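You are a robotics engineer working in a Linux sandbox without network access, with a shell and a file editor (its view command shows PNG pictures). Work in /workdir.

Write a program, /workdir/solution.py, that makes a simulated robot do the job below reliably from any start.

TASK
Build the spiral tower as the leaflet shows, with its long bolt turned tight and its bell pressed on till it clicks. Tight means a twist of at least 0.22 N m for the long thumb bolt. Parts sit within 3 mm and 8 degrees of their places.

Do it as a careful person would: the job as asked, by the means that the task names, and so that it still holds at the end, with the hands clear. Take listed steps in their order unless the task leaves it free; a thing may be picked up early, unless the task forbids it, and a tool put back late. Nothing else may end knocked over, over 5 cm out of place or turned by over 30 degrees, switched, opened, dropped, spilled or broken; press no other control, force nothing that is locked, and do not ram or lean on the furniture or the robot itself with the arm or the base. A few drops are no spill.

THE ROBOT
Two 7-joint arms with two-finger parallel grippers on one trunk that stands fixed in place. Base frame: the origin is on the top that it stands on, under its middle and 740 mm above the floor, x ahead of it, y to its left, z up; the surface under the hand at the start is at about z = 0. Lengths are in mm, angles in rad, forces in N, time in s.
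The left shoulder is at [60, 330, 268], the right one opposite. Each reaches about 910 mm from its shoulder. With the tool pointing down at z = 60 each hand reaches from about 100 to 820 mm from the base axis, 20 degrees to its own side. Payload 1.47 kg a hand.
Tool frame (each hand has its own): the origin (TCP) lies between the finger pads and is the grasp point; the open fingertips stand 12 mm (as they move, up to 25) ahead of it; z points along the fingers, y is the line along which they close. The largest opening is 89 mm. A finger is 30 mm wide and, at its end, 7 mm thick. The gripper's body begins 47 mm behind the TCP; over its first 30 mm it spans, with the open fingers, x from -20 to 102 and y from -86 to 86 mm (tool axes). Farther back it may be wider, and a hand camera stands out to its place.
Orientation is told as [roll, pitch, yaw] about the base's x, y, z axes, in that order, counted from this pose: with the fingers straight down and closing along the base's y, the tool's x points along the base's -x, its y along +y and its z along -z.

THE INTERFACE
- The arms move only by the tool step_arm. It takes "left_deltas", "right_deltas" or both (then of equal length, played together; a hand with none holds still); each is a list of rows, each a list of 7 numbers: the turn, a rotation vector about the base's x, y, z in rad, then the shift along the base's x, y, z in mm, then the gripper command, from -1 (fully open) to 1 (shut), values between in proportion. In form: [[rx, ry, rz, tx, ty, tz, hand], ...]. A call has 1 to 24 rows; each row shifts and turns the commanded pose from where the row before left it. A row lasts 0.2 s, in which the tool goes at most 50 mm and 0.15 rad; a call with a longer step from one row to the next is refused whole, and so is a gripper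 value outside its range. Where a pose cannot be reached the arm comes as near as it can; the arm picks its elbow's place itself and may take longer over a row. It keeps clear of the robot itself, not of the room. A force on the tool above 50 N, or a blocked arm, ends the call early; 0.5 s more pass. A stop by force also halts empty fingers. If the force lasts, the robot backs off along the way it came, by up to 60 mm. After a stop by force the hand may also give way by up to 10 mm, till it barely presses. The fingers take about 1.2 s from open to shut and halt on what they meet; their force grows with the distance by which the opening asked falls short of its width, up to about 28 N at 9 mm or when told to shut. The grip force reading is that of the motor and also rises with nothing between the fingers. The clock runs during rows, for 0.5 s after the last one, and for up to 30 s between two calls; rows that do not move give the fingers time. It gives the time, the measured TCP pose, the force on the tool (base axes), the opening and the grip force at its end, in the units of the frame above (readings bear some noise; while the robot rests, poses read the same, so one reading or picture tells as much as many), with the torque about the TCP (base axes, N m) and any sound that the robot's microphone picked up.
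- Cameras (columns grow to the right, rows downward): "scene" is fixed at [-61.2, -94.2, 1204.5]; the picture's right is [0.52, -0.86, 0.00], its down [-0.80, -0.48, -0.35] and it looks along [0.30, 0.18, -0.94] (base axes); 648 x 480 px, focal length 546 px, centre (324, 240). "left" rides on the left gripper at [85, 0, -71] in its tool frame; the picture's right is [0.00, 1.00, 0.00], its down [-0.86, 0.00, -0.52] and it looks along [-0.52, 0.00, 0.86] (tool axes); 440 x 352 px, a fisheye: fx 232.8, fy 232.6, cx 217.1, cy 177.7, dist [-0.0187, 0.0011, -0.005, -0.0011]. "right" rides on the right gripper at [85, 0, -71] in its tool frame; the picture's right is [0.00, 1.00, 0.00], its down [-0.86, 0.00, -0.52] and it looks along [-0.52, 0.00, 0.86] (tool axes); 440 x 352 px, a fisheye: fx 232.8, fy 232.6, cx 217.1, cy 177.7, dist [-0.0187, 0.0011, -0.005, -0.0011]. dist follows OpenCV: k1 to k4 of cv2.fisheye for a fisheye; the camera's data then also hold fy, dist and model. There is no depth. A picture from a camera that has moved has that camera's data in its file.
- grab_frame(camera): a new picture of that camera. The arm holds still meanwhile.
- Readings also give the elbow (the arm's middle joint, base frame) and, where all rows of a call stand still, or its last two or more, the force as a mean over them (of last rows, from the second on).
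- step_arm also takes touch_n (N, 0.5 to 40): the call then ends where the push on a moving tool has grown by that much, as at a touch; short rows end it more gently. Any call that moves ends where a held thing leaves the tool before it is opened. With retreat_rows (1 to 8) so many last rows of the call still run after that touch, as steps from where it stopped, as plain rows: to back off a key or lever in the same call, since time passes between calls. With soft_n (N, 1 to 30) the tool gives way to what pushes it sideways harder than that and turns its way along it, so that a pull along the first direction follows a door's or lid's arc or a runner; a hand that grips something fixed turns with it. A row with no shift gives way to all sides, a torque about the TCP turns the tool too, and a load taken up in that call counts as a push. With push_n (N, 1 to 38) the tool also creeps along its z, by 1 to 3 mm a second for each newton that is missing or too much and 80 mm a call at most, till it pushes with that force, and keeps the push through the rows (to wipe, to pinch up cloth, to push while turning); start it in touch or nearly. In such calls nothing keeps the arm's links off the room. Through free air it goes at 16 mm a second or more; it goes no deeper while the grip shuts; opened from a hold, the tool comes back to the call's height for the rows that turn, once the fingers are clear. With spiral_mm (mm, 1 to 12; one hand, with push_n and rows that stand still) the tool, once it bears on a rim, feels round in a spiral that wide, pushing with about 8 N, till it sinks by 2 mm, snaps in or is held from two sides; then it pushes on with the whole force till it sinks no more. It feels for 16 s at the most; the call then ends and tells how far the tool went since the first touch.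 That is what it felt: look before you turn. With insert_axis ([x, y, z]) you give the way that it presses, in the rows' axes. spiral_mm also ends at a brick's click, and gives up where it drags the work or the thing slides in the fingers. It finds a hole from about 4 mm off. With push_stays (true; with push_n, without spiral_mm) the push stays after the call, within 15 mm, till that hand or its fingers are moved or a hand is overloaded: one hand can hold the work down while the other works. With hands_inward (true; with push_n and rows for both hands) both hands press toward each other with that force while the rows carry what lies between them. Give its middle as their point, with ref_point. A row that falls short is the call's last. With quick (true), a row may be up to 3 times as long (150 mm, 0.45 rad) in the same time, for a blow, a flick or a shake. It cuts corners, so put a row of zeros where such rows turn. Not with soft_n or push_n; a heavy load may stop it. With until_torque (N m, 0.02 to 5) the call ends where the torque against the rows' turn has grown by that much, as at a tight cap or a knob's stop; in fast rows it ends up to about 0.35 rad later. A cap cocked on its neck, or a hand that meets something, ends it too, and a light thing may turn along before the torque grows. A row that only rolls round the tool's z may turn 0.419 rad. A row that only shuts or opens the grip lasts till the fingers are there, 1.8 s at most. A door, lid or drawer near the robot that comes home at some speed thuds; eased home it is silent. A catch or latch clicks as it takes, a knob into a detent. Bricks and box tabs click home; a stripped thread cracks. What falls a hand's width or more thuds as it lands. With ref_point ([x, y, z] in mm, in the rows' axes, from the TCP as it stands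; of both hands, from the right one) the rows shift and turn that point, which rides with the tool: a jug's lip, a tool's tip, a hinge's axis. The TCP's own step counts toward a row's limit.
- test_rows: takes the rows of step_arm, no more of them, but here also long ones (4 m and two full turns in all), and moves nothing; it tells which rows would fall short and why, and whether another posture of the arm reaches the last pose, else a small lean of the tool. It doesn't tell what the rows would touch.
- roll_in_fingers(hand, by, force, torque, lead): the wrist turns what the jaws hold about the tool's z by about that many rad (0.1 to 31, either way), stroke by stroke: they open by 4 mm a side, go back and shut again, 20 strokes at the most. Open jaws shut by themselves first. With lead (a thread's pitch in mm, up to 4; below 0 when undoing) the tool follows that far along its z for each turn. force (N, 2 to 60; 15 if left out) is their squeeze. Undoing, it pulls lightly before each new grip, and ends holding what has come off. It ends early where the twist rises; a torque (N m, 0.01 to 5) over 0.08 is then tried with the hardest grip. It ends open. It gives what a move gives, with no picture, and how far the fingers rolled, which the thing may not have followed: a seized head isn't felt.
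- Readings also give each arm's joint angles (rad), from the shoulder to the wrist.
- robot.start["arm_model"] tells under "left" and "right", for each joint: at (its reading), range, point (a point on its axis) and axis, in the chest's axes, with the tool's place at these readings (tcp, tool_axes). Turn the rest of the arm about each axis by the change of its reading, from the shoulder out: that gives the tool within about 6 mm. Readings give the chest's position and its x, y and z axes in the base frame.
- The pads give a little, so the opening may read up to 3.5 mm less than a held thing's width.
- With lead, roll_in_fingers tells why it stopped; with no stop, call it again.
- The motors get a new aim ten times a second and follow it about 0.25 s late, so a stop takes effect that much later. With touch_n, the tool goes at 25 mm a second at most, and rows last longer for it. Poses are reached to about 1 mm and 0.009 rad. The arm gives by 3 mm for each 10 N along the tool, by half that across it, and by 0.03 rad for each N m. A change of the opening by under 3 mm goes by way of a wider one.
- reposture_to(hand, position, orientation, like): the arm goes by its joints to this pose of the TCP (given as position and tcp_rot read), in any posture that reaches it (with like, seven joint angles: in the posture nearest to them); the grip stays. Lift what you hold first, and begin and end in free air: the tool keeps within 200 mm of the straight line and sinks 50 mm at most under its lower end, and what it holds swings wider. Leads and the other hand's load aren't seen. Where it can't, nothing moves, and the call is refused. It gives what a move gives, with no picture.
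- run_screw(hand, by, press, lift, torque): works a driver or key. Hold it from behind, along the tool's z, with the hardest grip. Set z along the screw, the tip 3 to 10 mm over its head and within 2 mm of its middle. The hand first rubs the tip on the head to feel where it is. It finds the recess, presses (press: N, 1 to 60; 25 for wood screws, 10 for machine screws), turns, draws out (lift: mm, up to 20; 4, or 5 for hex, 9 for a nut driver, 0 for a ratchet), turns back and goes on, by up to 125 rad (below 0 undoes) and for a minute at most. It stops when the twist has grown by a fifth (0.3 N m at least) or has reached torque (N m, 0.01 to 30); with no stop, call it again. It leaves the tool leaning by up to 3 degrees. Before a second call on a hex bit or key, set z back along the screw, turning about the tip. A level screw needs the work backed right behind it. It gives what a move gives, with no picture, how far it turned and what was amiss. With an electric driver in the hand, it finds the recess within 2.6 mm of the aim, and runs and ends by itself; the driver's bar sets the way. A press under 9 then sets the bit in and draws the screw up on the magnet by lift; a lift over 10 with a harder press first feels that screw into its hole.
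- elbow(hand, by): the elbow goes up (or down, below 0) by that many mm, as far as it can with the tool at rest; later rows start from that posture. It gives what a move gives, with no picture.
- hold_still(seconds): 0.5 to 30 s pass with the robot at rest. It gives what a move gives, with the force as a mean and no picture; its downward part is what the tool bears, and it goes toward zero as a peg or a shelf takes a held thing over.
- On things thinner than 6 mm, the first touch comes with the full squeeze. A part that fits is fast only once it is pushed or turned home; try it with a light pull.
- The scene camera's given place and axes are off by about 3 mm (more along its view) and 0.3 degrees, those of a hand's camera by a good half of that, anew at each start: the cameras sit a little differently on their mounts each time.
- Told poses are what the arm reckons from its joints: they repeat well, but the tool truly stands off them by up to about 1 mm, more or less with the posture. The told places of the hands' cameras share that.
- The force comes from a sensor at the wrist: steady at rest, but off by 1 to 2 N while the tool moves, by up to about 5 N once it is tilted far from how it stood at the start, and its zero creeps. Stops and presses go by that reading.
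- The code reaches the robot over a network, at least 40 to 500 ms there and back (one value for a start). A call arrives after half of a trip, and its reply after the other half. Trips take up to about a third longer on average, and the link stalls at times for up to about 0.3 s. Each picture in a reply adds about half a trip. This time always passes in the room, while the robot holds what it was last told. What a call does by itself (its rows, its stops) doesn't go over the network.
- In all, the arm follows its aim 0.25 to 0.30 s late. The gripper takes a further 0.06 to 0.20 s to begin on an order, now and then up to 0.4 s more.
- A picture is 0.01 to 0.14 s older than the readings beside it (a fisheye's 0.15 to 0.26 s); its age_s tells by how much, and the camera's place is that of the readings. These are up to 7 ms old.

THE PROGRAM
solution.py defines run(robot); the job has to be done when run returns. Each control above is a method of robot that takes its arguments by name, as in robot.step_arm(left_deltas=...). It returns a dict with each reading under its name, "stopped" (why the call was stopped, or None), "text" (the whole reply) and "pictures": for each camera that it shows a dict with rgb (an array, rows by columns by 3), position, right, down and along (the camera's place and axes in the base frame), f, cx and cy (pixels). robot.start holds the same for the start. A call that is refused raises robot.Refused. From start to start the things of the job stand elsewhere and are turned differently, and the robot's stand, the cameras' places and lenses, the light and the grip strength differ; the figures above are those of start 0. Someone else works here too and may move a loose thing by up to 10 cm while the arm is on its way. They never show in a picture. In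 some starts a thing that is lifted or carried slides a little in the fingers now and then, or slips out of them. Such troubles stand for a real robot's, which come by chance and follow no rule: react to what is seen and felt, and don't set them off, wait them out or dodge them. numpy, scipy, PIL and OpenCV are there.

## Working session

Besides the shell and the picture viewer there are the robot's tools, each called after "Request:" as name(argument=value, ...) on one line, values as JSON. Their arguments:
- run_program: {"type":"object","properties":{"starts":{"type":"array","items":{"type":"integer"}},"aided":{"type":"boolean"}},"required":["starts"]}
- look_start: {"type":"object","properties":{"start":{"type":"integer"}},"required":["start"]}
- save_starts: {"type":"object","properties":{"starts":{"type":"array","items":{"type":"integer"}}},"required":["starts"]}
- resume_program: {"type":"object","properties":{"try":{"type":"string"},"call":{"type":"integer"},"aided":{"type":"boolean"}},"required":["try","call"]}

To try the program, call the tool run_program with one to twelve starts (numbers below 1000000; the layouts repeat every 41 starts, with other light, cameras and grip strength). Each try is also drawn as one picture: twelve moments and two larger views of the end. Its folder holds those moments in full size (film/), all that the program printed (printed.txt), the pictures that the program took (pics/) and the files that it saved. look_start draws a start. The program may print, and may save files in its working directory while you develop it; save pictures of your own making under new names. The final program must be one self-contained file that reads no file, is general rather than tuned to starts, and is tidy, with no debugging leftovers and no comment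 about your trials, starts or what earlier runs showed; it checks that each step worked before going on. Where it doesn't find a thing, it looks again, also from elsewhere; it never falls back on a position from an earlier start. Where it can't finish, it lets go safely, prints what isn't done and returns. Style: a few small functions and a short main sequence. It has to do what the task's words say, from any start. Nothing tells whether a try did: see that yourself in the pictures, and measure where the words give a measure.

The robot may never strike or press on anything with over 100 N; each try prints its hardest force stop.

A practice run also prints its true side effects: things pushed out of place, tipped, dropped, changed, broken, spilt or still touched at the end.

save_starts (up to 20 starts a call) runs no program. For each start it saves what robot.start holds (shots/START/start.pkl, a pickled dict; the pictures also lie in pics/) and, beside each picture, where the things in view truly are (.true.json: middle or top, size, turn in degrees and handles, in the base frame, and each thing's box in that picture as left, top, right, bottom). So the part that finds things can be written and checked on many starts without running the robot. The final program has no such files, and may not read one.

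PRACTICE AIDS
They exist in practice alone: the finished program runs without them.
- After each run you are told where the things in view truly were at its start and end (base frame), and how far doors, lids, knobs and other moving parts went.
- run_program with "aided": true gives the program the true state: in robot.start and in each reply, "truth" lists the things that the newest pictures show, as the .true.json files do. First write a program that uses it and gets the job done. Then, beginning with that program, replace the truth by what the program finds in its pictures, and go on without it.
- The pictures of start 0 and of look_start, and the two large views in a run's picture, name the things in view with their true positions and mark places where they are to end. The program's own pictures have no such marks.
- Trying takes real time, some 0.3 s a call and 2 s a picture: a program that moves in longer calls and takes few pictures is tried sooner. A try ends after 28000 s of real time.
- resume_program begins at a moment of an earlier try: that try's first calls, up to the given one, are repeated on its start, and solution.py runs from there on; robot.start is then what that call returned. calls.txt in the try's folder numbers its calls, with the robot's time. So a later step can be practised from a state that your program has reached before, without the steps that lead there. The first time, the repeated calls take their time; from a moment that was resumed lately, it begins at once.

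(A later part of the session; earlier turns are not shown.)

```bash
cd /workdir; cat > tmp/geo.py <<'E'
import pickle,numpy as np
s=pickle.load(open('shots/5/start.pkl','rb'))
c=s['pictures']['scene']
def ray(c,u,v):
    d=c['along']+c['right']*(u-c['cx'])/c['f']+c['down']*(v-c['cy'])/c['f']
    return d/np.linalg.norm(d)
def onz(c,u,v,z):
    d=ray(c,u,v); return c['position']+d*(z-c['position'][2])/d[2]
s=pickle.load(open('shots/6/start.pkl','rb'))
c=s['pictures']['scene']
bl=onz(c,247,781-480,0); br=onz(c,357,706-480,0)
print(bl,br,np.linalg.norm(bl-br))
d=ray(c,153,606-480); t=(bl[1]-c['position'][1])/d[1]; print(c['position']+t*d)
s=pickle.load(open('shots/2/start.pkl','rb'))
c=s['pictures']['scene']
bl=onz(c,185,783-480,0); br=onz(c,287,706-480,0)
print(bl,br,np.linalg.norm(bl-br))
d=ray(c,80,605-480); t=(bl[1]-c['position'][1])/d[1]; print(c['position']+t*d)
E
python3 tmp/geo.py; python3 -c "
import cv2,numpy as np
ims=[cv2.imread(f'/workdir/shots/{i}/pics/000_scene.png') for i in range(31)]
for k,a in enumerate([[12,13,14,19],[22,24,25,28]]):
    a=[ims[i] for i in a]
    cv2.imwrite(f'/workdir/tmp/sc{k}.png',np.vstack([np.hstack(a[:2]),np.hstack(a[2:])]))
"
```

```text
[538.97373296 143.96279592   0.        ] [ 516.0221175  -238.56328686    0.        ] 383.214014172927
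[693.05213434 143.96279592 262.46416248]
[529.87124046 202.69518944   0.        ] [ 516.59311391 -213.80726755    0.        ] 416.71405702665163
[680.24464777 202.69518944 263.55261941]
```

View /workdir/tmp/sc1.png

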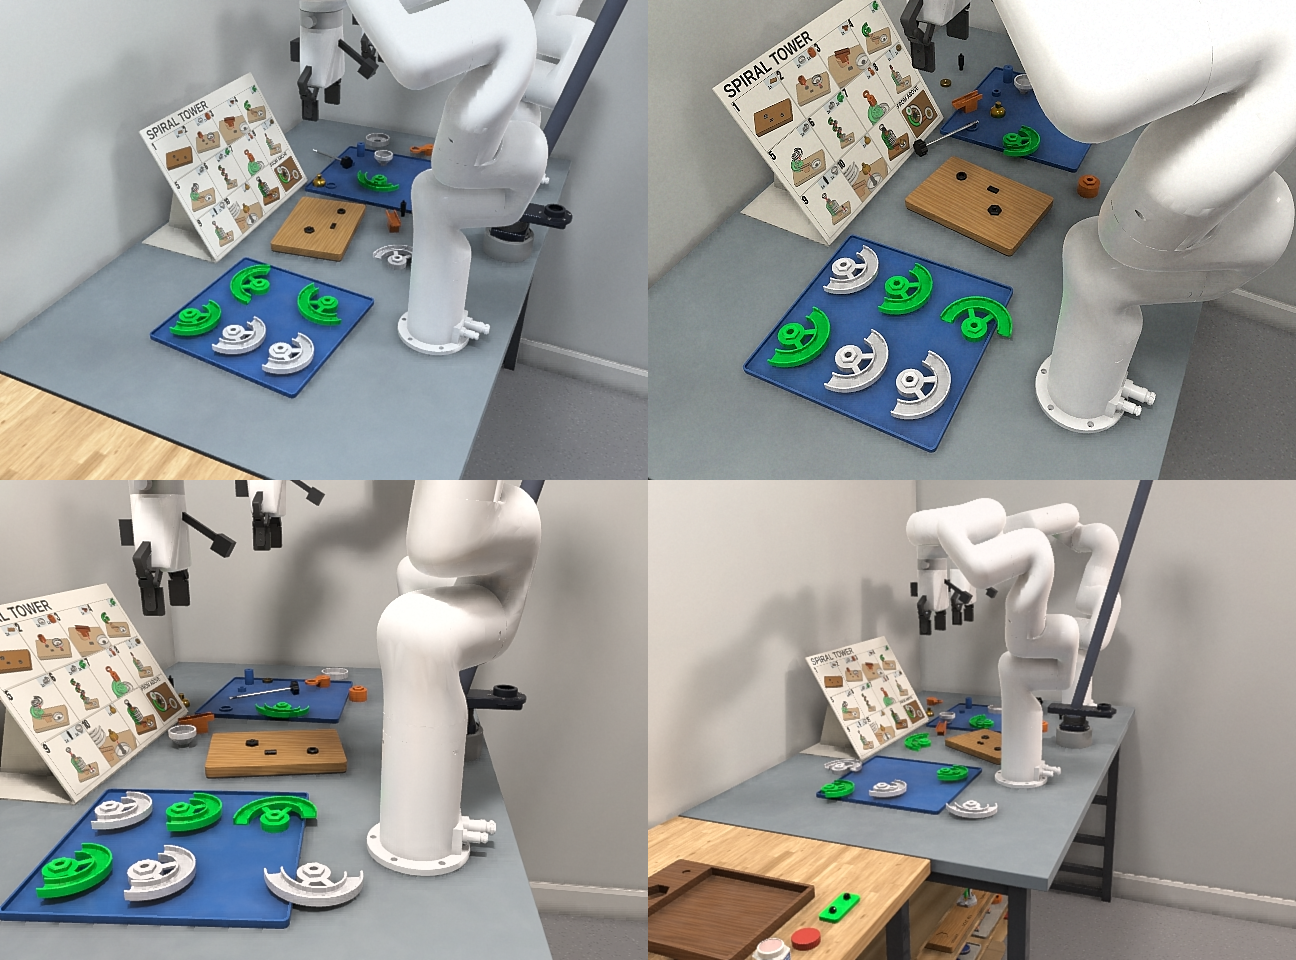

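```bash
cd /workdir; cat > base_lib.py <<'E'
import numpy as np, cv2, pickle, time
from scipy.spatial.transform import Rotation as Rot
R0=np.diag([-1.,1.,-1.])
def rpy(r): return Rot.from_euler('xyz',r).as_matrix()@R0
class Arm:
    def __init__(s,robot,side):
        s.robot=robot; s.side=side; s.last=robot.start; s.g=-1
        s.read(robot.start)
    def read(s,r):
        s.last=r; s.p=np.array(r[s.side+'_position'],float); s.R=rpy(r[s.side+'_tcp_rot'])
        s.q=np.array(r[s.side+'_joint angles']); s.F=np.array(r[s.side+'_contact_force']); s.w=r[s.side+'_gripper_width']
        return r
    def step(s,rows,**k):
        r=s.robot.step_arm(**{s.side+'_deltas':[list(map(float,x)) for x in rows]},**k)
        if r['stopped']: print('stopped',r['stopped'])
        return s.read(r)
    def go(s,p,R=None,g=None,mm=40,rad=0.14,**k):
        if g is not None: s.g=g
        d=np.array(p,float)-s.p
        w=np.zeros(3) if R is None else Rot.from_matrix(R@s.R.T).as_rotvec()
        n=int(max(1,np.ceil(np.linalg.norm(d)/mm),np.ceil(np.linalg.norm(w)/rad)))
        rows=[[*(w/n),*(d/n),s.g]]*n
        for i in range(0,n,24):
            r=s.step(rows[i:i+24],**k)
            if r['stopped']: break
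        return r
    def shot(s):
        r=s.robot.grab_frame(camera=s.side)
        return r['pictures'][s.side]
E
cat > explore.py <<'E'
def run(robot):
    L=Arm(robot,'left'); Rr=Arm(robot,'right')
    print([m for m in dir(robot) if not m.startswith('_')])
    t=time.time()
    r=Rr.go([400,-480,300]); print(r['text'], r['pictures'].keys(), time.time()-t)
    up=np.array([0.5,0,0.862]); nrm=np.array([-0.862,0,0.5])
    R=rpy([0,-0.5,0])
    out=[]
    for s in (225,135,45):
        for y in (150,50,-50,-150):
            cam=np.array([524,y,0])+up*s+nrm*140
            p=cam-R@np.array([85,0,-71])
            L.go(p,R); L.step([[0]*6+[-1]]*2)
            c=L.shot(); out.append(c); print(p,L.p)
    pickle.dump(out,open('leaf.pkl','wb'))
    r=robot.grab_frame(camera='left'); print(r['text'],r.keys())
E
cat base_lib.py explore.py > solution.py
```

```text
(no output)
```

Request:
run_program(starts=[2])

```text
start 2: the program ran to its end; ended at 35 s after 38 calls; force stops 0; side effects: none; picture: runs/004_start2/film.png
truly, at the start (base frame, mm): spiral tower base middle [343.0, -33.0, 14.0], turned 88.0 degrees; foot drum middle [177.0, -74.0, 15.0], turned 125.0 degrees; catch cup middle [420.0, -543.0, 8.0], turned -110.0 degrees; run-out chute middle [384.0, -205.0, 21.0], turned 102.0 degrees; spiral ramp middle [170.0, 35.0, 11.0], turned 81.0 degrees; spiral ramp middle [381.0, 422.0, 15.0], turned 101.0 degrees; spiral ramp middle [184.0, -196.0, 14.0], turned -167.0 degrees; spiral ramp middle [442.0, 275.0, 15.0], turned -5.0 degrees; spiral ramp middle [522.0, 477.0, 14.0], turned 26.0 degrees; spiral ramp middle [256.0, 426.0, 15.0], turned -3.0 degrees; spiral ramp middle [345.0, 280.0, 15.0], turned -6.0 degrees; funnel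 bracket middle [477.0, -284.0, 15.0], turned -147.0 degrees; brass collar middle [564.0, -289.0, 4.0], turned -98.0 degrees; ball funnel middle [475.0, -31.0, 16.0], turned -141.0 degrees; bell post middle [448.0, -464.0, 22.0], turned 72.0 degrees; long thumb bolt middle [307.0, -503.0, 11.0], turned 168.0 degrees
truly, at the end (base frame, mm): spiral tower base middle [343.0, -33.0, 14.0], turned 88.0 degrees; foot drum middle [177.0, -74.0, 15.0], turned 125.0 degrees; catch cup middle [420.0, -543.0, 8.0], turned -110.0 degrees; run-out chute middle [384.0, -205.0, 21.0], turned 102.0 degrees; spiral ramp middle [170.0, 35.0, 11.0], turned 81.0 degrees; spiral ramp middle [381.0, 422.0, 15.0], turned 101.0 degrees; spiral ramp middle [184.0, -196.0, 14.0], turned -167.0 degrees; spiral ramp middle [442.0, 275.0, 15.0], turned -5.0 degrees; spiral ramp middle [522.0, 477.0, 14.0], turned 26.0 degrees; spiral ramp middle [256.0, 426.0, 15.0], turned -3.0 degrees; spiral ramp middle [345.0, 280.0, 15.0], turned -6.0 degrees; funnel bracket middle [477.0, -284.0, 15.0], turned -147.0 degrees; brass collar middle [564.0, -289.0, 4.0], turned -98.0 degrees; ball funnel middle [475.0, -31.0, 16.0], turned -141.0 degrees; bell post middle [448.0, -464.0, 22.0], turned 72.0 degrees; long thumb bolt middle [307.0, -503.0, 11.0], turned 168.0 degrees
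['Refused', 'start']
time_s: 2.2
left_position: [462.8, -4.2, 333.7]
left_tcp_rot: [0.0, 0.0, 0.002]
left_contact_force: [-0.3, 0.0, 0.1]
left_wrist_torque: [0.0, -0.04, 0.0]
left_gripper_width: 88.9
left_gripper_force: 0.0
left_joint angles: [0.536, 0.159, 0.175, 1.546, -0.028, 1.438, -2.428]
left_elbow: [139.0, 272.0, 549.1]
right_position: [399.9, -480.0, 300.7]
right_tcp_rot: [0.0, -0.002, 0.002]
right_contact_force: [0.0, -0.1, 0.0]
right_wrist_torque: [0.01, 0.0, 0.0]
right_gripper_width: 88.9
right_gripper_force: 0.1
right_joint angles: [-1.162, -0.463, 0.609, 2.187, 0.265, 1.349, 2.478]
right_elbow: [50.9, -233.0, 548.8]
right joints allow a turn about the tool's z of: [1.396, -5.934]
chest position: [0.3, 0.0, 267.8]
chest axes: [[1.0, 0.0, 0.0], [0.0, 1.0, 0.0], [0.0, 0.0, 1.0]] dict_keys([]) 1.6281769275665283
[624.453731   150.         242.39280889] [624.4 149.9 242.4]
[624.453731    50.         242.39280889] [624.3  49.9 241.8]
[624.453731   -50.         242.39280889] [624.9 -50.1 243. ]
[ 624.453731   -150.          242.39280889] [ 624.2 -149.7  241.8]
[579.453731   150.         164.81280889] [579.7 149.9 165.6]
[579.453731    50.         164.81280889] [579.5  49.8 164.4]
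[579.453731   -50.         164.81280889] [579.8 -50.  165.2]
[ 579.453731   -150.          164.81280889] [ 579.2 -149.8  164.2]
[534.453731   150.          87.23280889] [534.3 150.4  87.4]
[534.453731    50.          87.23280889] [534.7  49.5  87.2]
[534.453731   -50.          87.23280889] [534.3 -49.9  87.7]
[ 534.453731   -150.           87.23280889] [ 534.5 -150.2   86.7]
taken dict_keys(['stopped', 'text', 'taken', 'pictures'])
```

```bash
cd /workdir; ls runs/004_start2 runs/004_start2/pics | head -50; cat > tmp/leaf.py <<'E'
import pickle,numpy as np,cv2,glob
f=glob.glob('runs/004_start2/**/leaf.pkl',recursive=True)[0]
o=pickle.load(open(f,'rb'))
def proj(c,P):
    d=P-c['position']; x=d@c['right'];y=d@c['down'];z=d@c['along']
    r=np.hypot(x,y); th=np.arctan2(r,z); k=c['dist']; t2=th*th
    td=th*(1+t2*(k[0]+t2*(k[1]+t2*(k[2]+t2*k[3]))))
    s=td/np.maximum(r,1e-9)
    return c['cx']+c['f']*x*s, c['cy']+c['fy']*y*s
up=np.array([0.5,0,0.862])
ims=[];i=0
for s in (225,135,45):
    for y in (150,50,-50,-150):
        a,b=np.meshgrid(np.linspace(60,-60,660),np.linspace(57,-57,627))
        P=np.array([524,y,0])+up*(s+b[...,None])+np.array([0,1,0])*a[...,None]
        u,v=proj(o[i],P); ims.append(cv2.remap(o[i]['rgb'][...,::-1],u.astype('f'),v.astype('f'),cv2.INTER_CUBIC)); i+=1
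for k in range(3):
    a=ims[4*k:4*k+4]
    cv2.imwrite(f'tmp/lf{k}.png',np.vstack([np.hstack(a[:2]),np.hstack(a[2:])]))
E
python3 tmp/leaf.py
```

```text
runs/004_start2:
calls.txt
film
film.png
leaf.pkl
pics
printed.txt
solution.py

runs/004_start2/pics:
000_left.json
000_left.png
000_right.json
000_right.png
000_scene.json
000_scene.png
005_left.json
005_left.png
008_left.json
008_left.png
012_left.json
012_left.png
015_left.json
015_left.png
019_left.json
019_left.png
022_left.json
022_left.png
025_left.json
025_left.png
029_left.json
029_left.png
032_left.json
032_left.png
036_left.json
036_left.png
039_left.json
039_left.png
043_left.json
043_left.png
044_left.json
044_left.png
```

View /workdir/tmp/lf0.png

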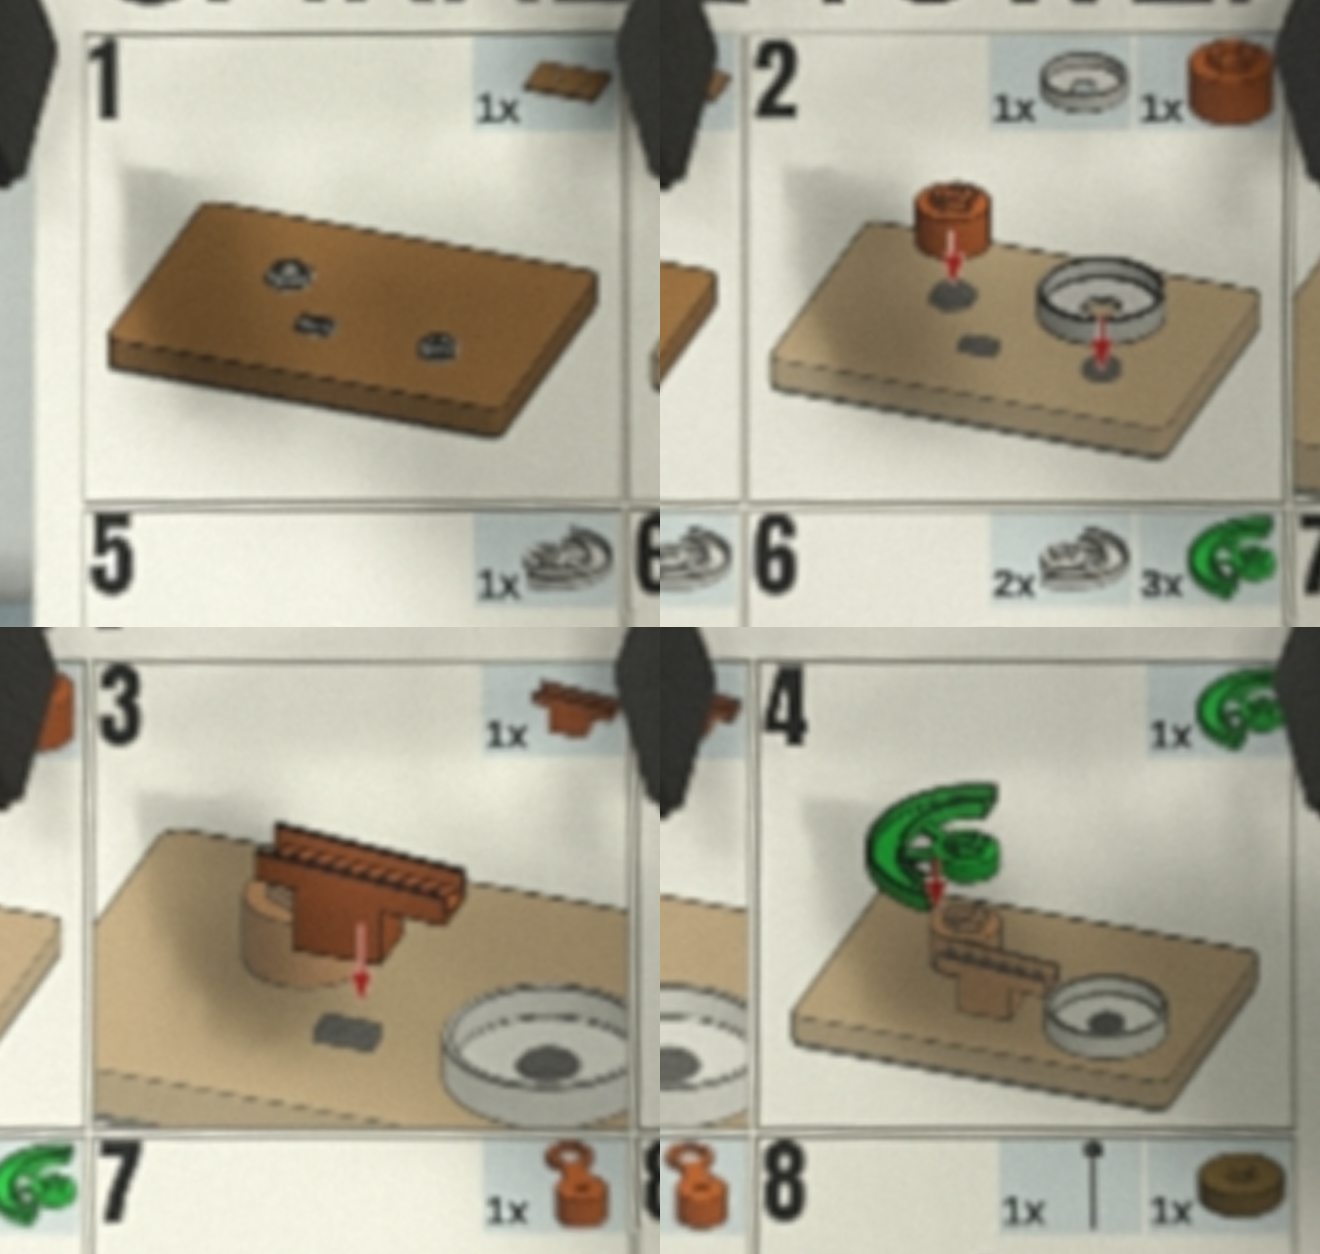

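View /workdir/tmp/lf1.png

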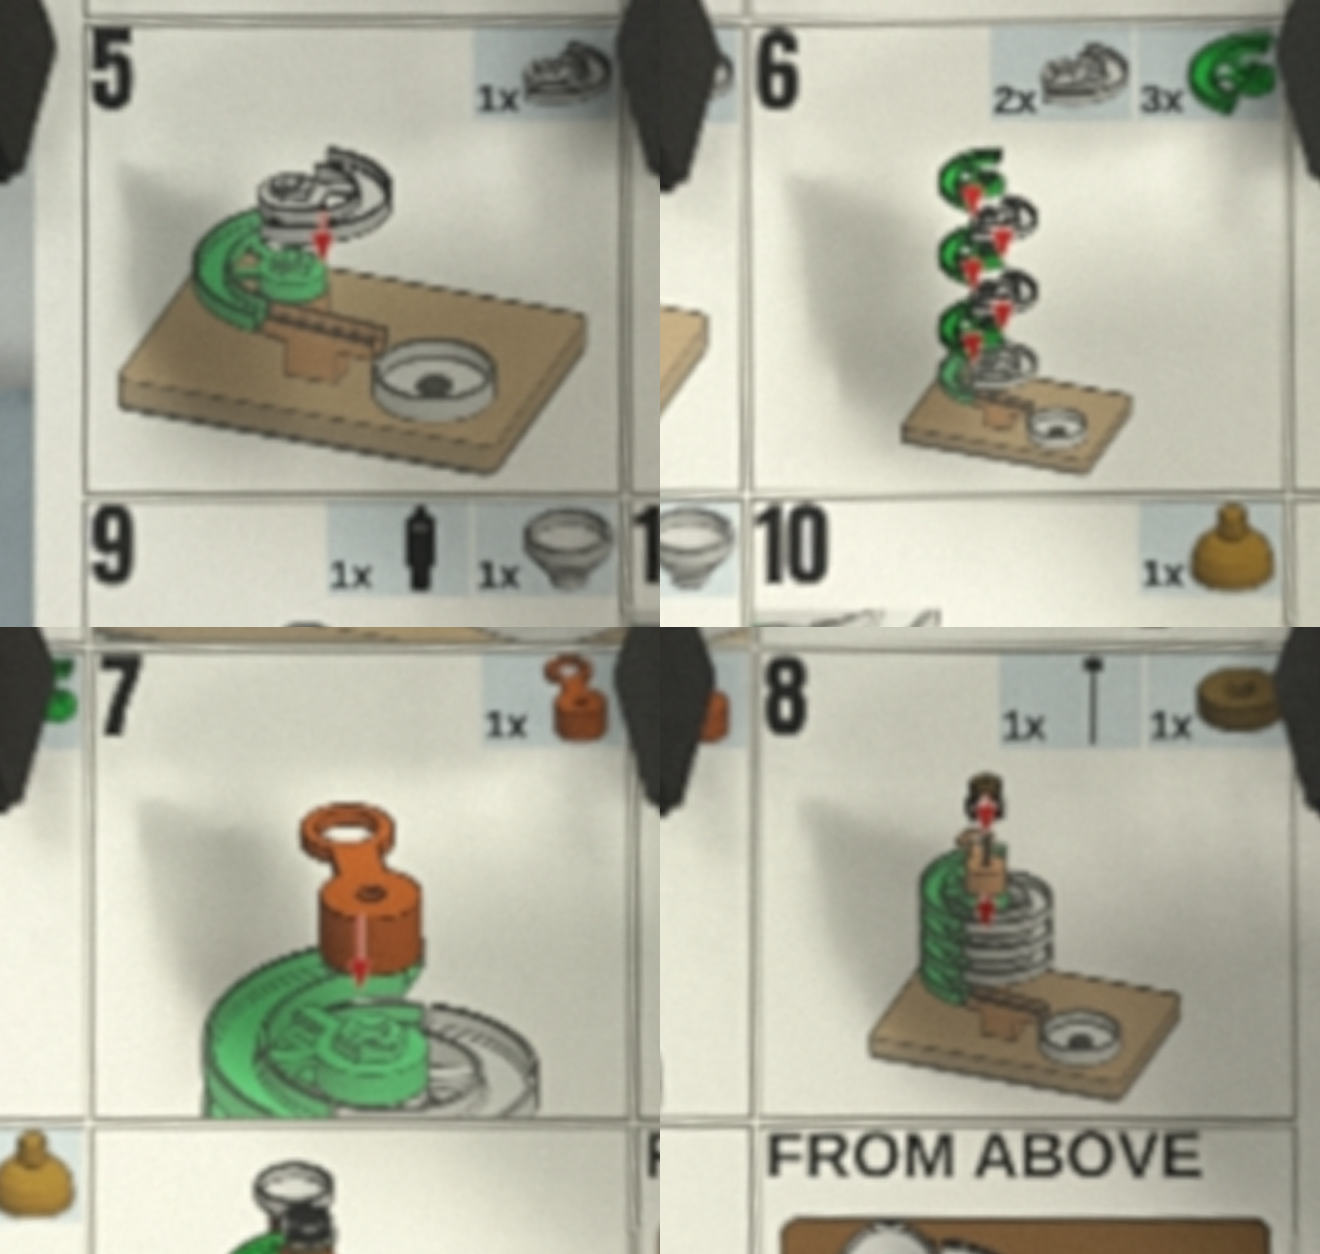

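View /workdir/tmp/lf2.png

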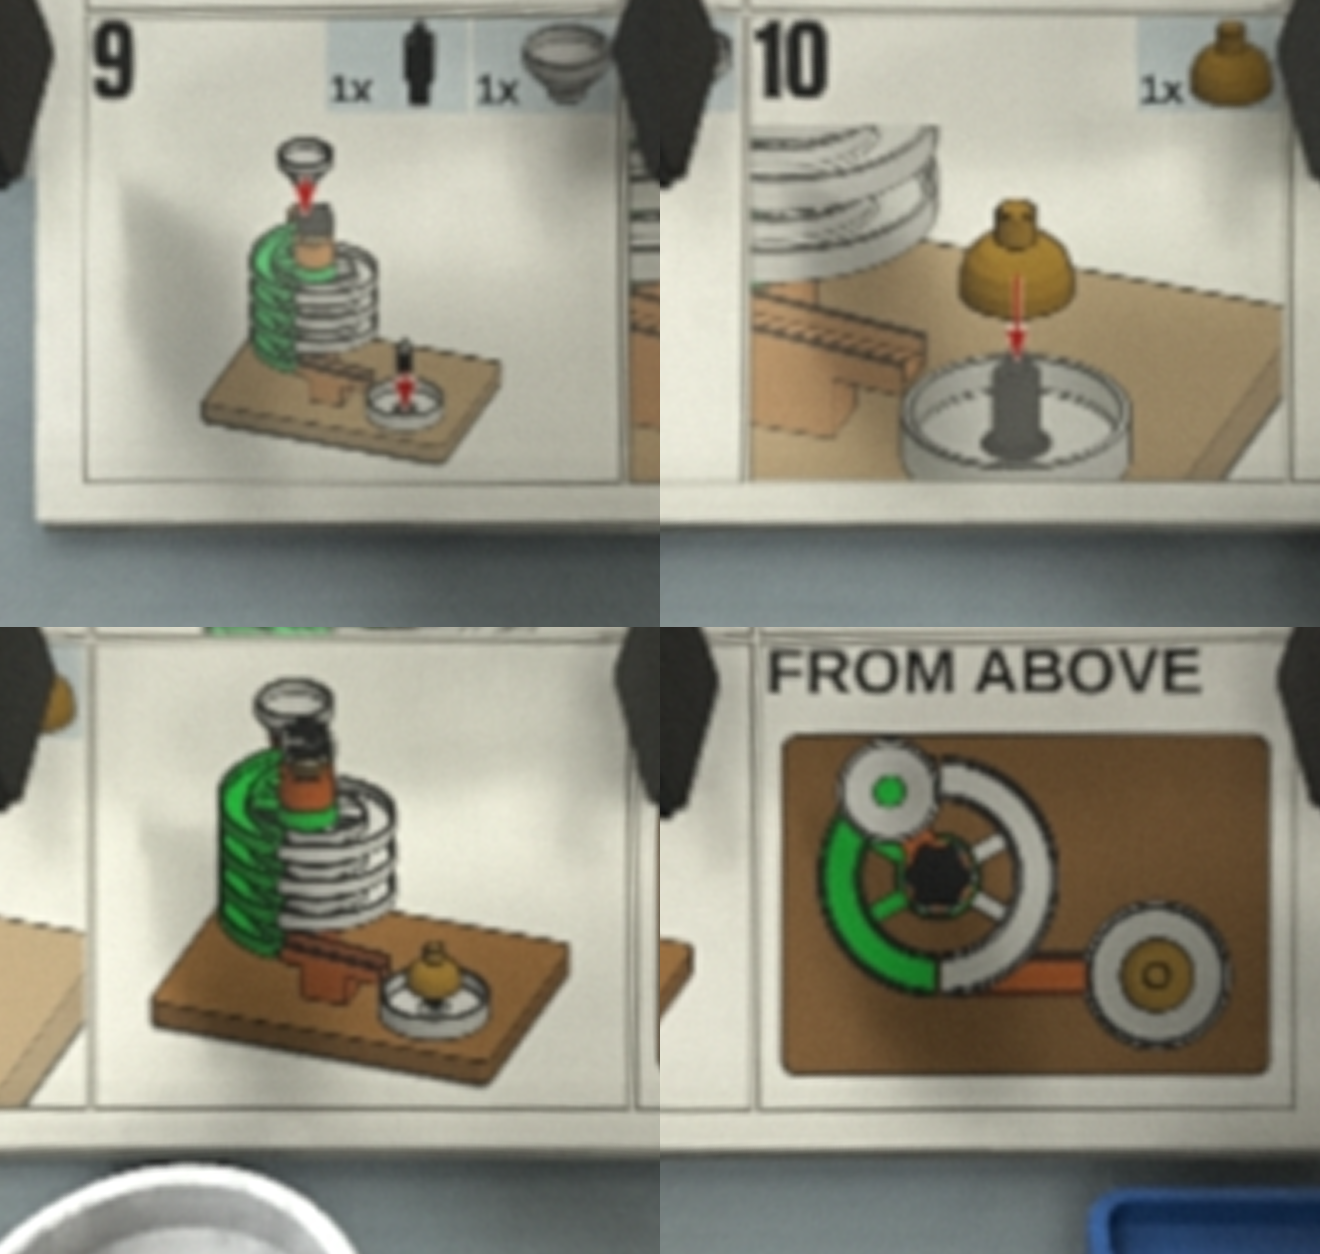

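```bash
cd /workdir
cat >> base_lib.py <<'E'
SH={'left':np.array([60,330.]),'right':np.array([60,-330.])}
def azim(side,p): d=np.array(p[:2])-SH[side]; return np.arctan2(d[1],d[0])
def yaw_of(R):
    y=R[:,1]; return np.arctan2(y[1],y[0])-np.pi/2
def travel(a,p,yaw,pitch=0.,g=None):
    """polar path about the shoulder; yaw kept out of the wrist's dead zone"""
    if g is not None: a.g=g
    s=SH[a.side]; p=np.array(p,float)
    az0,az1=azim(a.side,a.p),azim(a.side,p)
    r0,r1=np.linalg.norm(a.p[:2]-s),np.linalg.norm(p[:2]-s)
    y0=yaw_of(a.R); sg=1 if a.side=='left' else -1
    est=np.pi+sg*a.q[6]
    psi0=est+((y0-az0-est+np.pi)%(2*np.pi)-np.pi); psi1=(yaw-az1)%(2*np.pi)
    Rl=Rot.from_euler('z',-y0).as_matrix()@a.R@R0.T; pit0=Rot.from_matrix(Rl).as_rotvec()[1]
    n=int(np.ceil(max(1,np.hypot(np.hypot(r1-r0,max(r0,r1)*(az1-az0)),p[2]-a.p[2])/44,np.hypot(psi1+az1-psi0-az0,pitch-pit0)/0.135)))
    rows=[];pp,RR=a.p,a.R
    for t in np.linspace(0,1,n+1)[1:]:
        az=az0+t*(az1-az0); r=r0+t*(r1-r0)
        q=np.array([*(s+r*np.array([np.cos(az),np.sin(az)])),a.p[2]+t*(p[2]-a.p[2])])
        R=rpy([0,pit0+t*(pitch-pit0),psi0+t*(psi1-psi0)+az])
        rows.append([*Rot.from_matrix(R@RR.T).as_rotvec(),*(q-pp),a.g]); pp,RR=q,R
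    for i in range(0,n,24):
        r=a.step(rows[i:i+24])
        if r['stopped']: break
    print(a.side,'psi %.2f'%psi1,'q',a.q,'err',np.round(a.p-p,1),np.round(Rot.from_matrix(a.R@RR.T).as_rotvec(),3))
    return r
E
cat > explore.py <<'E'
def run(robot):
    L=Arm(robot,'left'); Rr=Arm(robot,'right')
    print([ (t['name'],t['centre']) for t in robot.start['truth']] if isinstance(robot.start['truth'],list) else robot.start['truth'])
    r=robot.test_rows(left_deltas=[[0,0,-1.5,0,0,0,-1]]); print(r)
    r=robot.test_rows(left_deltas=[[0,0,1.5,0,0,0,-1],[0,0,0,800,0,0,-1]]); print(r)
    out=[]
    travel(L,[350,420,300],0.7)
    def orbit(a,name,c,yaws,h=75,pitch=0):
        for y in yaws:
            az=azim(a.side,c)
            R=rpy([0,pitch,y+az])
            al=R@np.array([-0.52,0,0.855])
            cam=np.array(c)-al*(h+71)/-al[2]
            travel(a,cam-R@np.array([85,0,-71]),y+az,pitch); a.step([[0]*6+[-1]]*2)
            r=robot.grab_frame(camera=a.side)
            out.append((name,r['pictures'][a.side],r.get('truth')))
    ys=[0.7,1.9,3.14,4.4,5.6]
    orbit(L,'rampW',[256,426,15],ys,50)
    orbit(L,'rampG',[345,280,15],ys[::-1],50)
    travel(L,[350,420,300],0.7)
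    travel(Rr,[400,-400,200],1.5)
    orbit(Rr,'bolt',[307,-503,11],ys,70)
    orbit(Rr,'cup',[420,-543,8],ys[::-1],60)
    orbit(Rr,'post',[448,-464,22],ys,50)
    orbit(Rr,'bracket',[477,-284,15],ys[::-1],60)
    orbit(Rr,'chute',[384,-205,21],ys,50)
    orbit(Rr,'base',[343,-33,28],ys[::-1],70)
    pickle.dump(out,open('views.pkl','wb'))
E
cat base_lib.py explore.py > solution.py
```

```text
(no output)
```

Request:
run_program(starts=[2], aided=true)

```text
start 2: the program ran to its end; ended at 149 s after 125 calls; force stops 0; side effects: none; picture: runs/005_start2/film.png
truly, at the start (base frame, mm): spiral tower base middle [343.0, -33.0, 14.0], turned 88.0 degrees; foot drum middle [177.0, -74.0, 15.0], turned 125.0 degrees; catch cup middle [420.0, -543.0, 8.0], turned -110.0 degrees; run-out chute middle [384.0, -205.0, 21.0], turned 102.0 degrees; spiral ramp middle [170.0, 35.0, 11.0], turned 81.0 degrees; spiral ramp middle [381.0, 422.0, 15.0], turned 101.0 degrees; spiral ramp middle [184.0, -196.0, 14.0], turned -167.0 degrees; spiral ramp middle [442.0, 275.0, 15.0], turned -5.0 degrees; spiral ramp middle [522.0, 477.0, 14.0], turned 26.0 degrees; spiral ramp middle [256.0, 426.0, 15.0], turned -3.0 degrees; spiral ramp middle [345.0, 280.0, 15.0], turned -6.0 degrees; funnel bracket middle [477.0, -284.0, 15.0], turned -147.0 degrees; brass collar middle [564.0, -289.0, 4.0], turned -98.0 degrees; ball funnel middle [475.0, -31.0, 16.0], turned -141.0 degrees; bell post middle [448.0, -464.0, 22.0], turned 72.0 degrees; long thumb bolt middle [307.0, -503.0, 11.0], turned 168.0 degrees
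truly, at the end (base frame, mm): spiral tower base middle [343.0, -33.0, 14.0], turned 88.0 degrees; foot drum middle [177.0, -74.0, 15.0], turned 125.0 degrees; catch cup middle [420.0, -543.0, 8.0], turned -110.0 degrees; run-out chute middle [384.0, -205.0, 21.0], turned 102.0 degrees; spiral ramp middle [170.0, 35.0, 11.0], turned 81.0 degrees; spiral ramp middle [381.0, 422.0, 15.0], turned 101.0 degrees; spiral ramp middle [184.0, -196.0, 14.0], turned -167.0 degrees; spiral ramp middle [442.0, 275.0, 15.0], turned -5.0 degrees; spiral ramp middle [522.0, 477.0, 14.0], turned 26.0 degrees; spiral ramp middle [256.0, 426.0, 15.0], turned -3.0 degrees; spiral ramp middle [345.0, 280.0, 15.0], turned -6.0 degrees; funnel bracket middle [477.0, -284.0, 15.0], turned -147.0 degrees; brass collar middle [564.0, -289.0, 4.0], turned -98.0 degrees; ball funnel middle [475.0, -31.0, 16.0], turned -141.0 degrees; bell post middle [448.0, -464.0, 22.0], turned 72.0 degrees; long thumb bolt middle [307.0, -503.0, 11.0], turned 168.0 degrees
01 -0.005]
right psi 1.89 q [-0.016  0.122 -0.48   2.431  0.065  0.602  1.21 ] err [3.7 4.2 0.4] [-0.018  0.009  0.018]
right psi 0.69 q [ 0.059  0.131 -0.593  2.436  0.152  0.579  2.339] err [-3.7 -3.6  0.1] [-0.002 -0.023 -0.019]
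right psi 0.68 q [ 0.18   0.117 -0.49   2.423  0.093  0.616  2.393] err [ 0.2 -0.8  0.5] [-0.002 -0.001 -0.002]
right psi 1.87 q [ 0.099  0.075 -0.403  2.47   0.052  0.604  1.229] err [-0.3 -0.4 -0.1] [ 0.  0. -0.]
right psi 3.14 q [ 0.019  0.051 -0.349  2.498  0.031  0.593 -0.026] err [ 0.5  0.3 -0.3] [-0.    -0.001  0.006]
right psi 4.43 q [-0.061  0.073 -0.297  2.471  0.042  0.602 -1.314] err [-0.6  0.4 -0.7] [ 0.002 -0.001 -0.004]
right psi 5.62 q [-0.136  0.105 -0.211  2.424  0.035  0.611 -2.503] err [ 0.5 -0.4  0.4] [-0.003 -0.002  0.002]
right psi 5.61 q [ 0.084  0.106  0.019  2.409 -0.005  0.625 -2.459] err [-0.5  0.9  0.2] [-0.001 -0.002 -0.001]
right psi 4.41 q [ 0.145  0.096 -0.049  2.426  0.016  0.623 -1.288] err [-0.  -0.2 -0.8] [0.004 0.002 0.001]
right psi 3.14 q [ 0.216  0.084 -0.105  2.438  0.016  0.623 -0.005] err [0.3 0.3 0.2] [-0.     0.002 -0.006]
right psi 1.89 q [ 0.281  0.096 -0.161  2.426  0.031  0.623  1.229] err [ 0.6 -0.3 -0.1] [ 0.003 -0.001 -0.001]
right psi 0.69 q [ 0.349  0.108 -0.23   2.412  0.047  0.621  2.414] err [-0.7 -0.4 -0.3] [ 0.003 -0.003  0.   ]
right psi 0.68 q [ 0.482 -0.079 -0.091  2.644 -0.024  0.576  2.494] err [0.4 0.6 1.2] [-0.005 -0.003 -0.009]
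right psi 1.87 q [ 0.539 -0.119 -0.145  2.693 -0.03   0.564  1.292] err [-0.7 -0.3 -0.4] [ 0.001 -0.002  0.003]
right psi 3.14 q [ 0.707 -0.147 -0.353  2.714 -0.096  0.567  0.068] err [ 0.6 -0.  -0.2] [0.    0.    0.003]
right psi 4.43 q [ 0.791 -0.124 -0.469  2.69  -0.105  0.567 -1.216] err [-0.1 -0.2 -0.9] [0.    0.    0.001]
right psi 5.62 q [ 0.873 -0.091 -0.538  2.648 -0.084  0.572 -2.421] err [-0.  -0.2  0.6] [ 0.002 -0.001  0.003]
right psi 5.60 q [ 1.087e+00  1.600e-02 -2.740e-01  2.440e+00 -2.000e-03  6.860e-01
 -2.454e+00] err [-0.4  0.6 -0.3] [-0.003 -0.004  0.003]
right psi 4.40 q [ 1.061  0.016 -0.25   2.438  0.003  0.684 -1.26 ] err [0.7 0.5 0.4] [ 0.002 -0.004  0.002]
right psi 3.14 q [ 1.037  0.017 -0.227  2.436  0.01   0.688 -0.003] err [ 0.1  0.1 -0.2] [ 0.003  0.003 -0.005]
right psi 1.90 q [ 1.016  0.016 -0.209  2.435  0.007  0.695  1.237] err [-0.2 -0.2  0.5] [-0.002  0.002 -0.003]
right psi 0.70 q [ 9.950e-01  1.400e-02 -1.870e-01  2.440e+00 -2.000e-03  6.890e-01
  2.445e+00] err [0.1 0.1 0.2] [-0.002 -0.002 -0.003]
```

```bash
cd /workdir; head -c 3500 runs/005_start2/printed.txt | tail -c 2700; cat > vlib.py <<'E'
import pickle,numpy as np,cv2,glob
def proj(c,P):
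    d=P-c['position']; x=d@c['right'];y=d@c['down'];z=d@c['along']
    r=np.hypot(x,y); th=np.arctan2(r,z); k=c['dist']; t2=th*th
    td=th*(1+t2*(k[0]+t2*(k[1]+t2*(k[2]+t2*k[3]))))
    s=td/np.maximum(r,1e-9)
    return c['cx']+c['f']*x*s, c['cy']+c['fy']*y*s
def ortho(c,ctr,half,n=400,yaw=0):
    a,b=np.meshgrid(np.linspace(-half,half,n),np.linspace(half,-half,n))
    cs,sn=np.cos(yaw),np.sin(yaw)
    P=np.array(ctr,float)+np.stack([a*cs-b*sn,a*sn+b*cs,0*a],-1)
    u,v=proj(c,P); return cv2.remap(c['rgb'][...,::-1],u.astype('f'),v.astype('f'),cv2.INTER_CUBIC)
def facing(c,ctr,half,n=400):
    ctr=np.array(ctr,float); d=ctr-c['position']; d/=np.linalg.norm(d)
    r=np.cross(d,[0,0,1.]); r/=np.linalg.norm(r); up=np.cross(r,d)
    a,b=np.meshgrid(np.linspace(-half,half,n),np.linspace(half,-half,n))
    P=ctr+a[...,None]*r+b[...,None]*up
    u,v=proj(c,P); return cv2.remap(c['rgb'][...,::-1],u.astype('f'),v.astype('f'),cv2.INTER_CUBIC)
def grid(ims,k):
    ims=list(ims)
    while len(ims)%k: ims.append(ims[0]*0)
    return np.vstack([np.hstack(ims[i:i+k]) for i in range(0,len(ims),k)])
def gam(im,g=0.6): return (255*(im/255.)**g).astype('uint8')
E
python3 -c "
from vlib import *
o=pickle.load(open('runs/005_start2/views.pkl','rb'))
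print(o[0][2])
ims=[facing(c,[256,426,15],65,430) for n,c,t in o if n=='rampW']+[facing(c,[345,280,15],65,430) for n,c,t in o if n=='rampG'][:4]
cv2.imwrite('tmp/a.png',grid(ims,3))
" | cut -c1-600
```

```text
the arm reaches the last pose)', 'left hand would fall short': 'row 1 (row 1: joint 7 at its end (1 is at the shoulder); short by 0.0 mm and 0.14 rad; another posture of the arm reaches the last pose)', 'truth': [{'name': 'spiral tower base', 'centre': [343.0, -33.0, 14.0], 'size': [224.0, 156.0, 28.0], 'yaw': 88.0, 'tilt': 0, 'foot_top_z': [0.0, 28.0]}, {'name': 'foot drum', 'centre': [177.0, -74.0, 15.0], 'size': [39.0, 40.0, 30.0], 'yaw': 125.0, 'tilt': 0, 'foot_top_z': [0.0, 30.0]}, {'name': 'catch cup', 'centre': [420.0, -543.0, 8.0], 'size': [69.0, 69.0, 15.0], 'yaw': -110.0, 'tilt': 0, 'foot_top_z': [0.0, 15.0]}, {'name': 'run-out chute', 'centre': [384.0, -205.0, 21.0], 'size': [65.0, 21.0, 34.0], 'yaw': 102.0, 'tilt': 0, 'foot_top_z': [4.0, 38.0]}, {'name': 'spiral ramp', 'centre': [170.0, 35.0, 11.0], 'size': [73.0, 111.0, 22.0], 'yaw': 81.0, 'tilt': 0, 'foot_top_z': [0.0, 22.0]}, {'name': 'spiral ramp', 'centre': [381.0, 422.0, 15.0], 'size': [73.0, 111.0, 22.0], 'yaw': 101.0, 'tilt': 0, 'foot_top_z': [4.0, 26.0]}, {'name': 'spiral ramp', 'centre': [184.0, -196.0, 14.0], 'size': [73.0, 111.0, 22.0], 'yaw': -167.0, 'tilt': 4, 'foot_top_z': [-2.0, 29.0]}, {'name': 'spiral ramp', 'centre': [442.0, 275.0, 15.0], 'size': [73.0, 111.0, 22.0], 'yaw': -5.0, 'tilt': 0, 'foot_top_z': [4.0, 26.0]}, {'name': 'spiral ramp', 'centre': [522.0, 477.0, 14.0], 'size': [73.0, 111.0, 22.0], 'yaw': 26.0, 'tilt': 5, 'foot_top_z': [-2.0, 30.0]}, {'name': 'spiral ramp', 'centre': [256.0, 426.0, 15.0], 'size': [73.0, 111.0, 22.0], 'yaw': -3.0, 'tilt': 0, 'foot_top_z': [4.0, 26.0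]}, {'name': 'spiral ramp', 'centre': [345.0, 280.0, 15.0], 'size': [73.0, 111.0, 22.0], 'yaw': -6.0, 'tilt': 0, 'foot_top_z': [4.0, 26.0]}, {'name': 'funnel bracket', 'centre': [477.0, -284.0, 15.0], 'size': [55.0, 72.0, 22.0], 'yaw': -147.0, 'tilt': 0, 'foot_top_z': [4.0, 26.0]}, {'name': 'brass collar', 'centre': [564.0, -289.0, 4.0], 'size': [27.0, 27.0, 8.0], 'yaw': -98.0, 'tilt': 0, 'foot_top_z': [0.0, 8.0]}, {'name': 'ball funnel', 'centre': [475.0, -31.0, 16.0], 'size': [49.0, 47.0, 32.0], 'yaw': -141.0, 'tilt': 0, 'foot_top_z': [0.0, 32.0]}, {'name': 'bell post', 'centre': [448.0, -464.0, 22.0], 'size': [14.0, 14.0, 43.0], 'yaw': 72.0, 'tilt': 0, 'foot_top_z': [0.0, 43.0]}, {'name': 'long thumb bolt', 'centre': [307.0, -503.0, 11.0], 'size': [34.0, 29.0, 158.0], 'yaw': 168.0, 'tilt': 84, 'foot_top_z': [-12.0, 35.0]}], 'pictures': {}}
{'stopped': None, 'text': 'left hand would fall short: row 2 (row 2: the arm is stretched; short by 651.0 mm and 0.0 rad; no clear posture reaches the last pose from here)', 'left hand would fall short': 'row 2 (row 2: the arm is stretched; short by 651.[{'name': 'spiral tower base', 'centre': [343.0, -33.0, 14.0], 'size': [224.0, 156.0, 28.0], 'yaw': 88.0, 'tilt': 0, 'foot_top_z': [0.0, 28.0]}, {'name': 'foot drum', 'centre': [177.0, -74.0, 15.0], 'size': [39.0, 40.0, 30.0], 'yaw': 125.0, 'tilt': 0, 'foot_top_z': [0.0, 30.0]}, {'name': 'catch cup', 'centre': [420.0, -543.0, 8.0], 'size': [69.0, 69.0, 15.0], 'yaw': -110.0, 'tilt': 0, 'foot_top_z': [0.0, 15.0]}, {'name': 'run-out chute', 'centre': [384.0, -205.0, 21.0], 'size': [65.0, 21.0, 34.0], 'yaw': 102.0, 'tilt': 0, 'foot_top_z': [4.0, 38.0]}, {'name': 'spiral ramp', 'centre': [170.0, 35
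```

View /workdir/tmp/a.png

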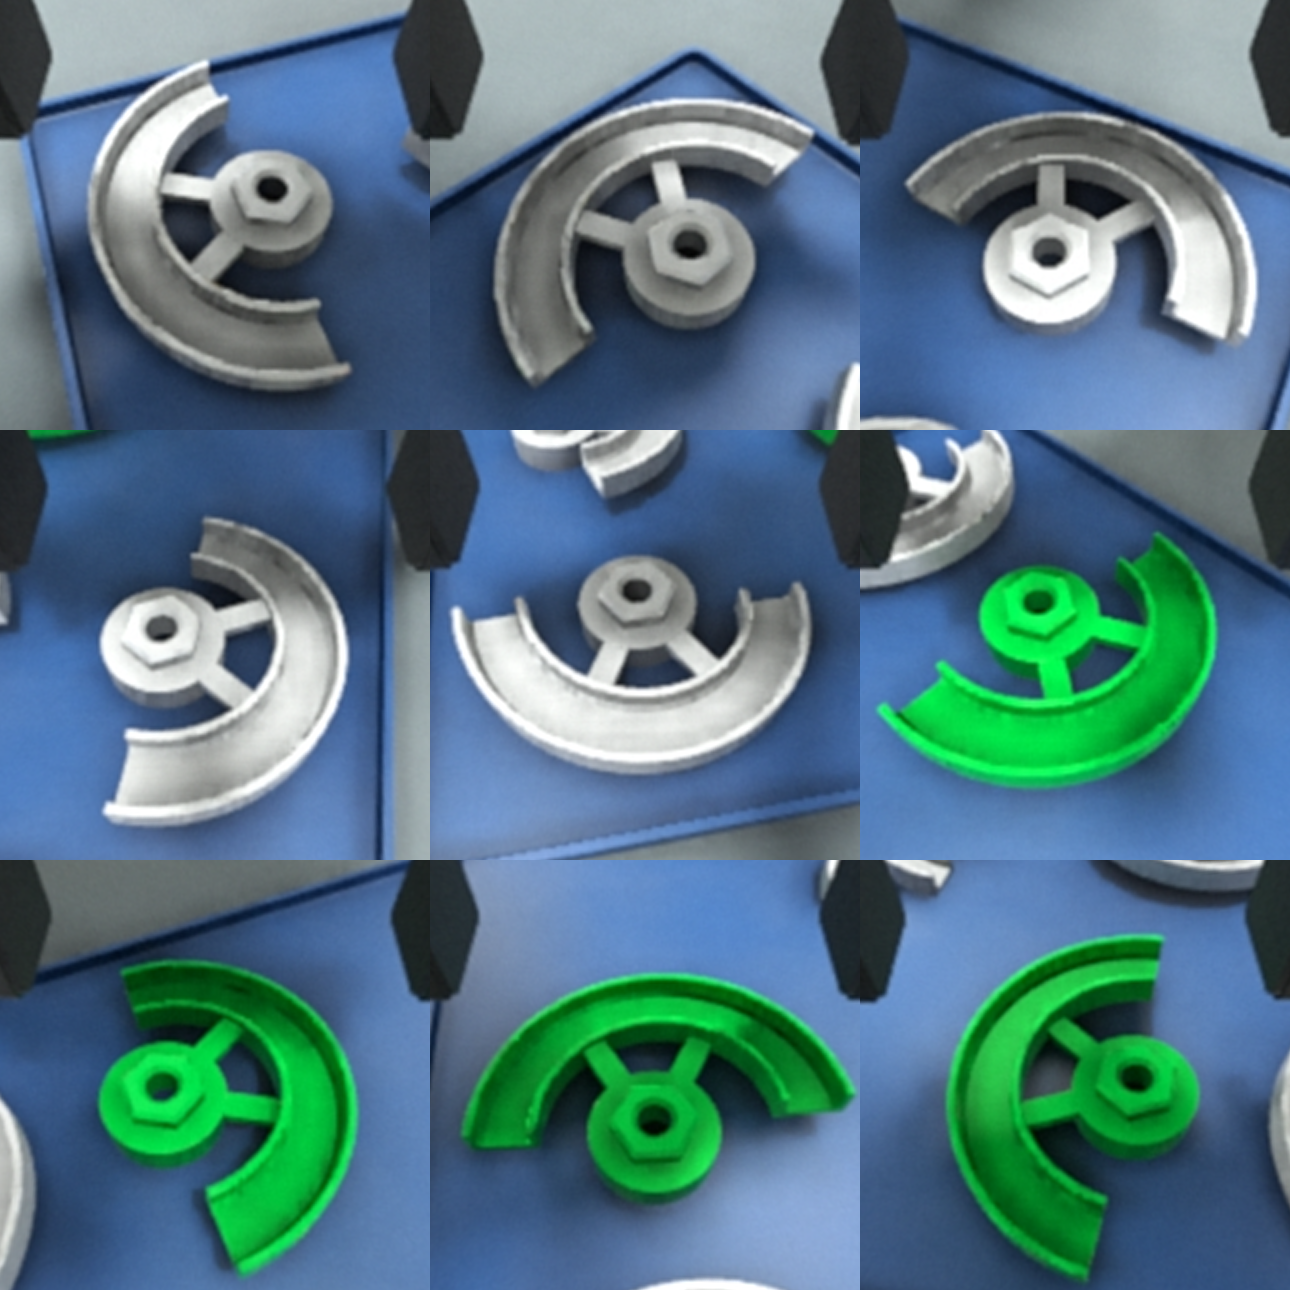

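```bash
cd /workdir; python3 -c "
from vlib import *
o=pickle.load(open('runs/005_start2/views.pkl','rb'))
ims=[]
for nm,ctr,h in [('bolt',[307,-503,11],90),('cup',[420,-543,8],45),('post',[448,-464,22],30),('bracket',[477,-284,15],50),('chute',[384,-205,21],42)]:
    ims+=[gam(facing(c,ctr,h,280),0.75) for n,c,t in o if n==nm]
cv2.imwrite('tmp/a.png',grid(ims,5))
ims=[gam(ortho(c,[343,-33,32],90,600,np.radians(88)),0.5)[150:520] for n,c,t in o if n=='base'][:4]
cv2.imwrite('tmp/b.png',grid(ims,2))
"
```

```text
(no output)
```

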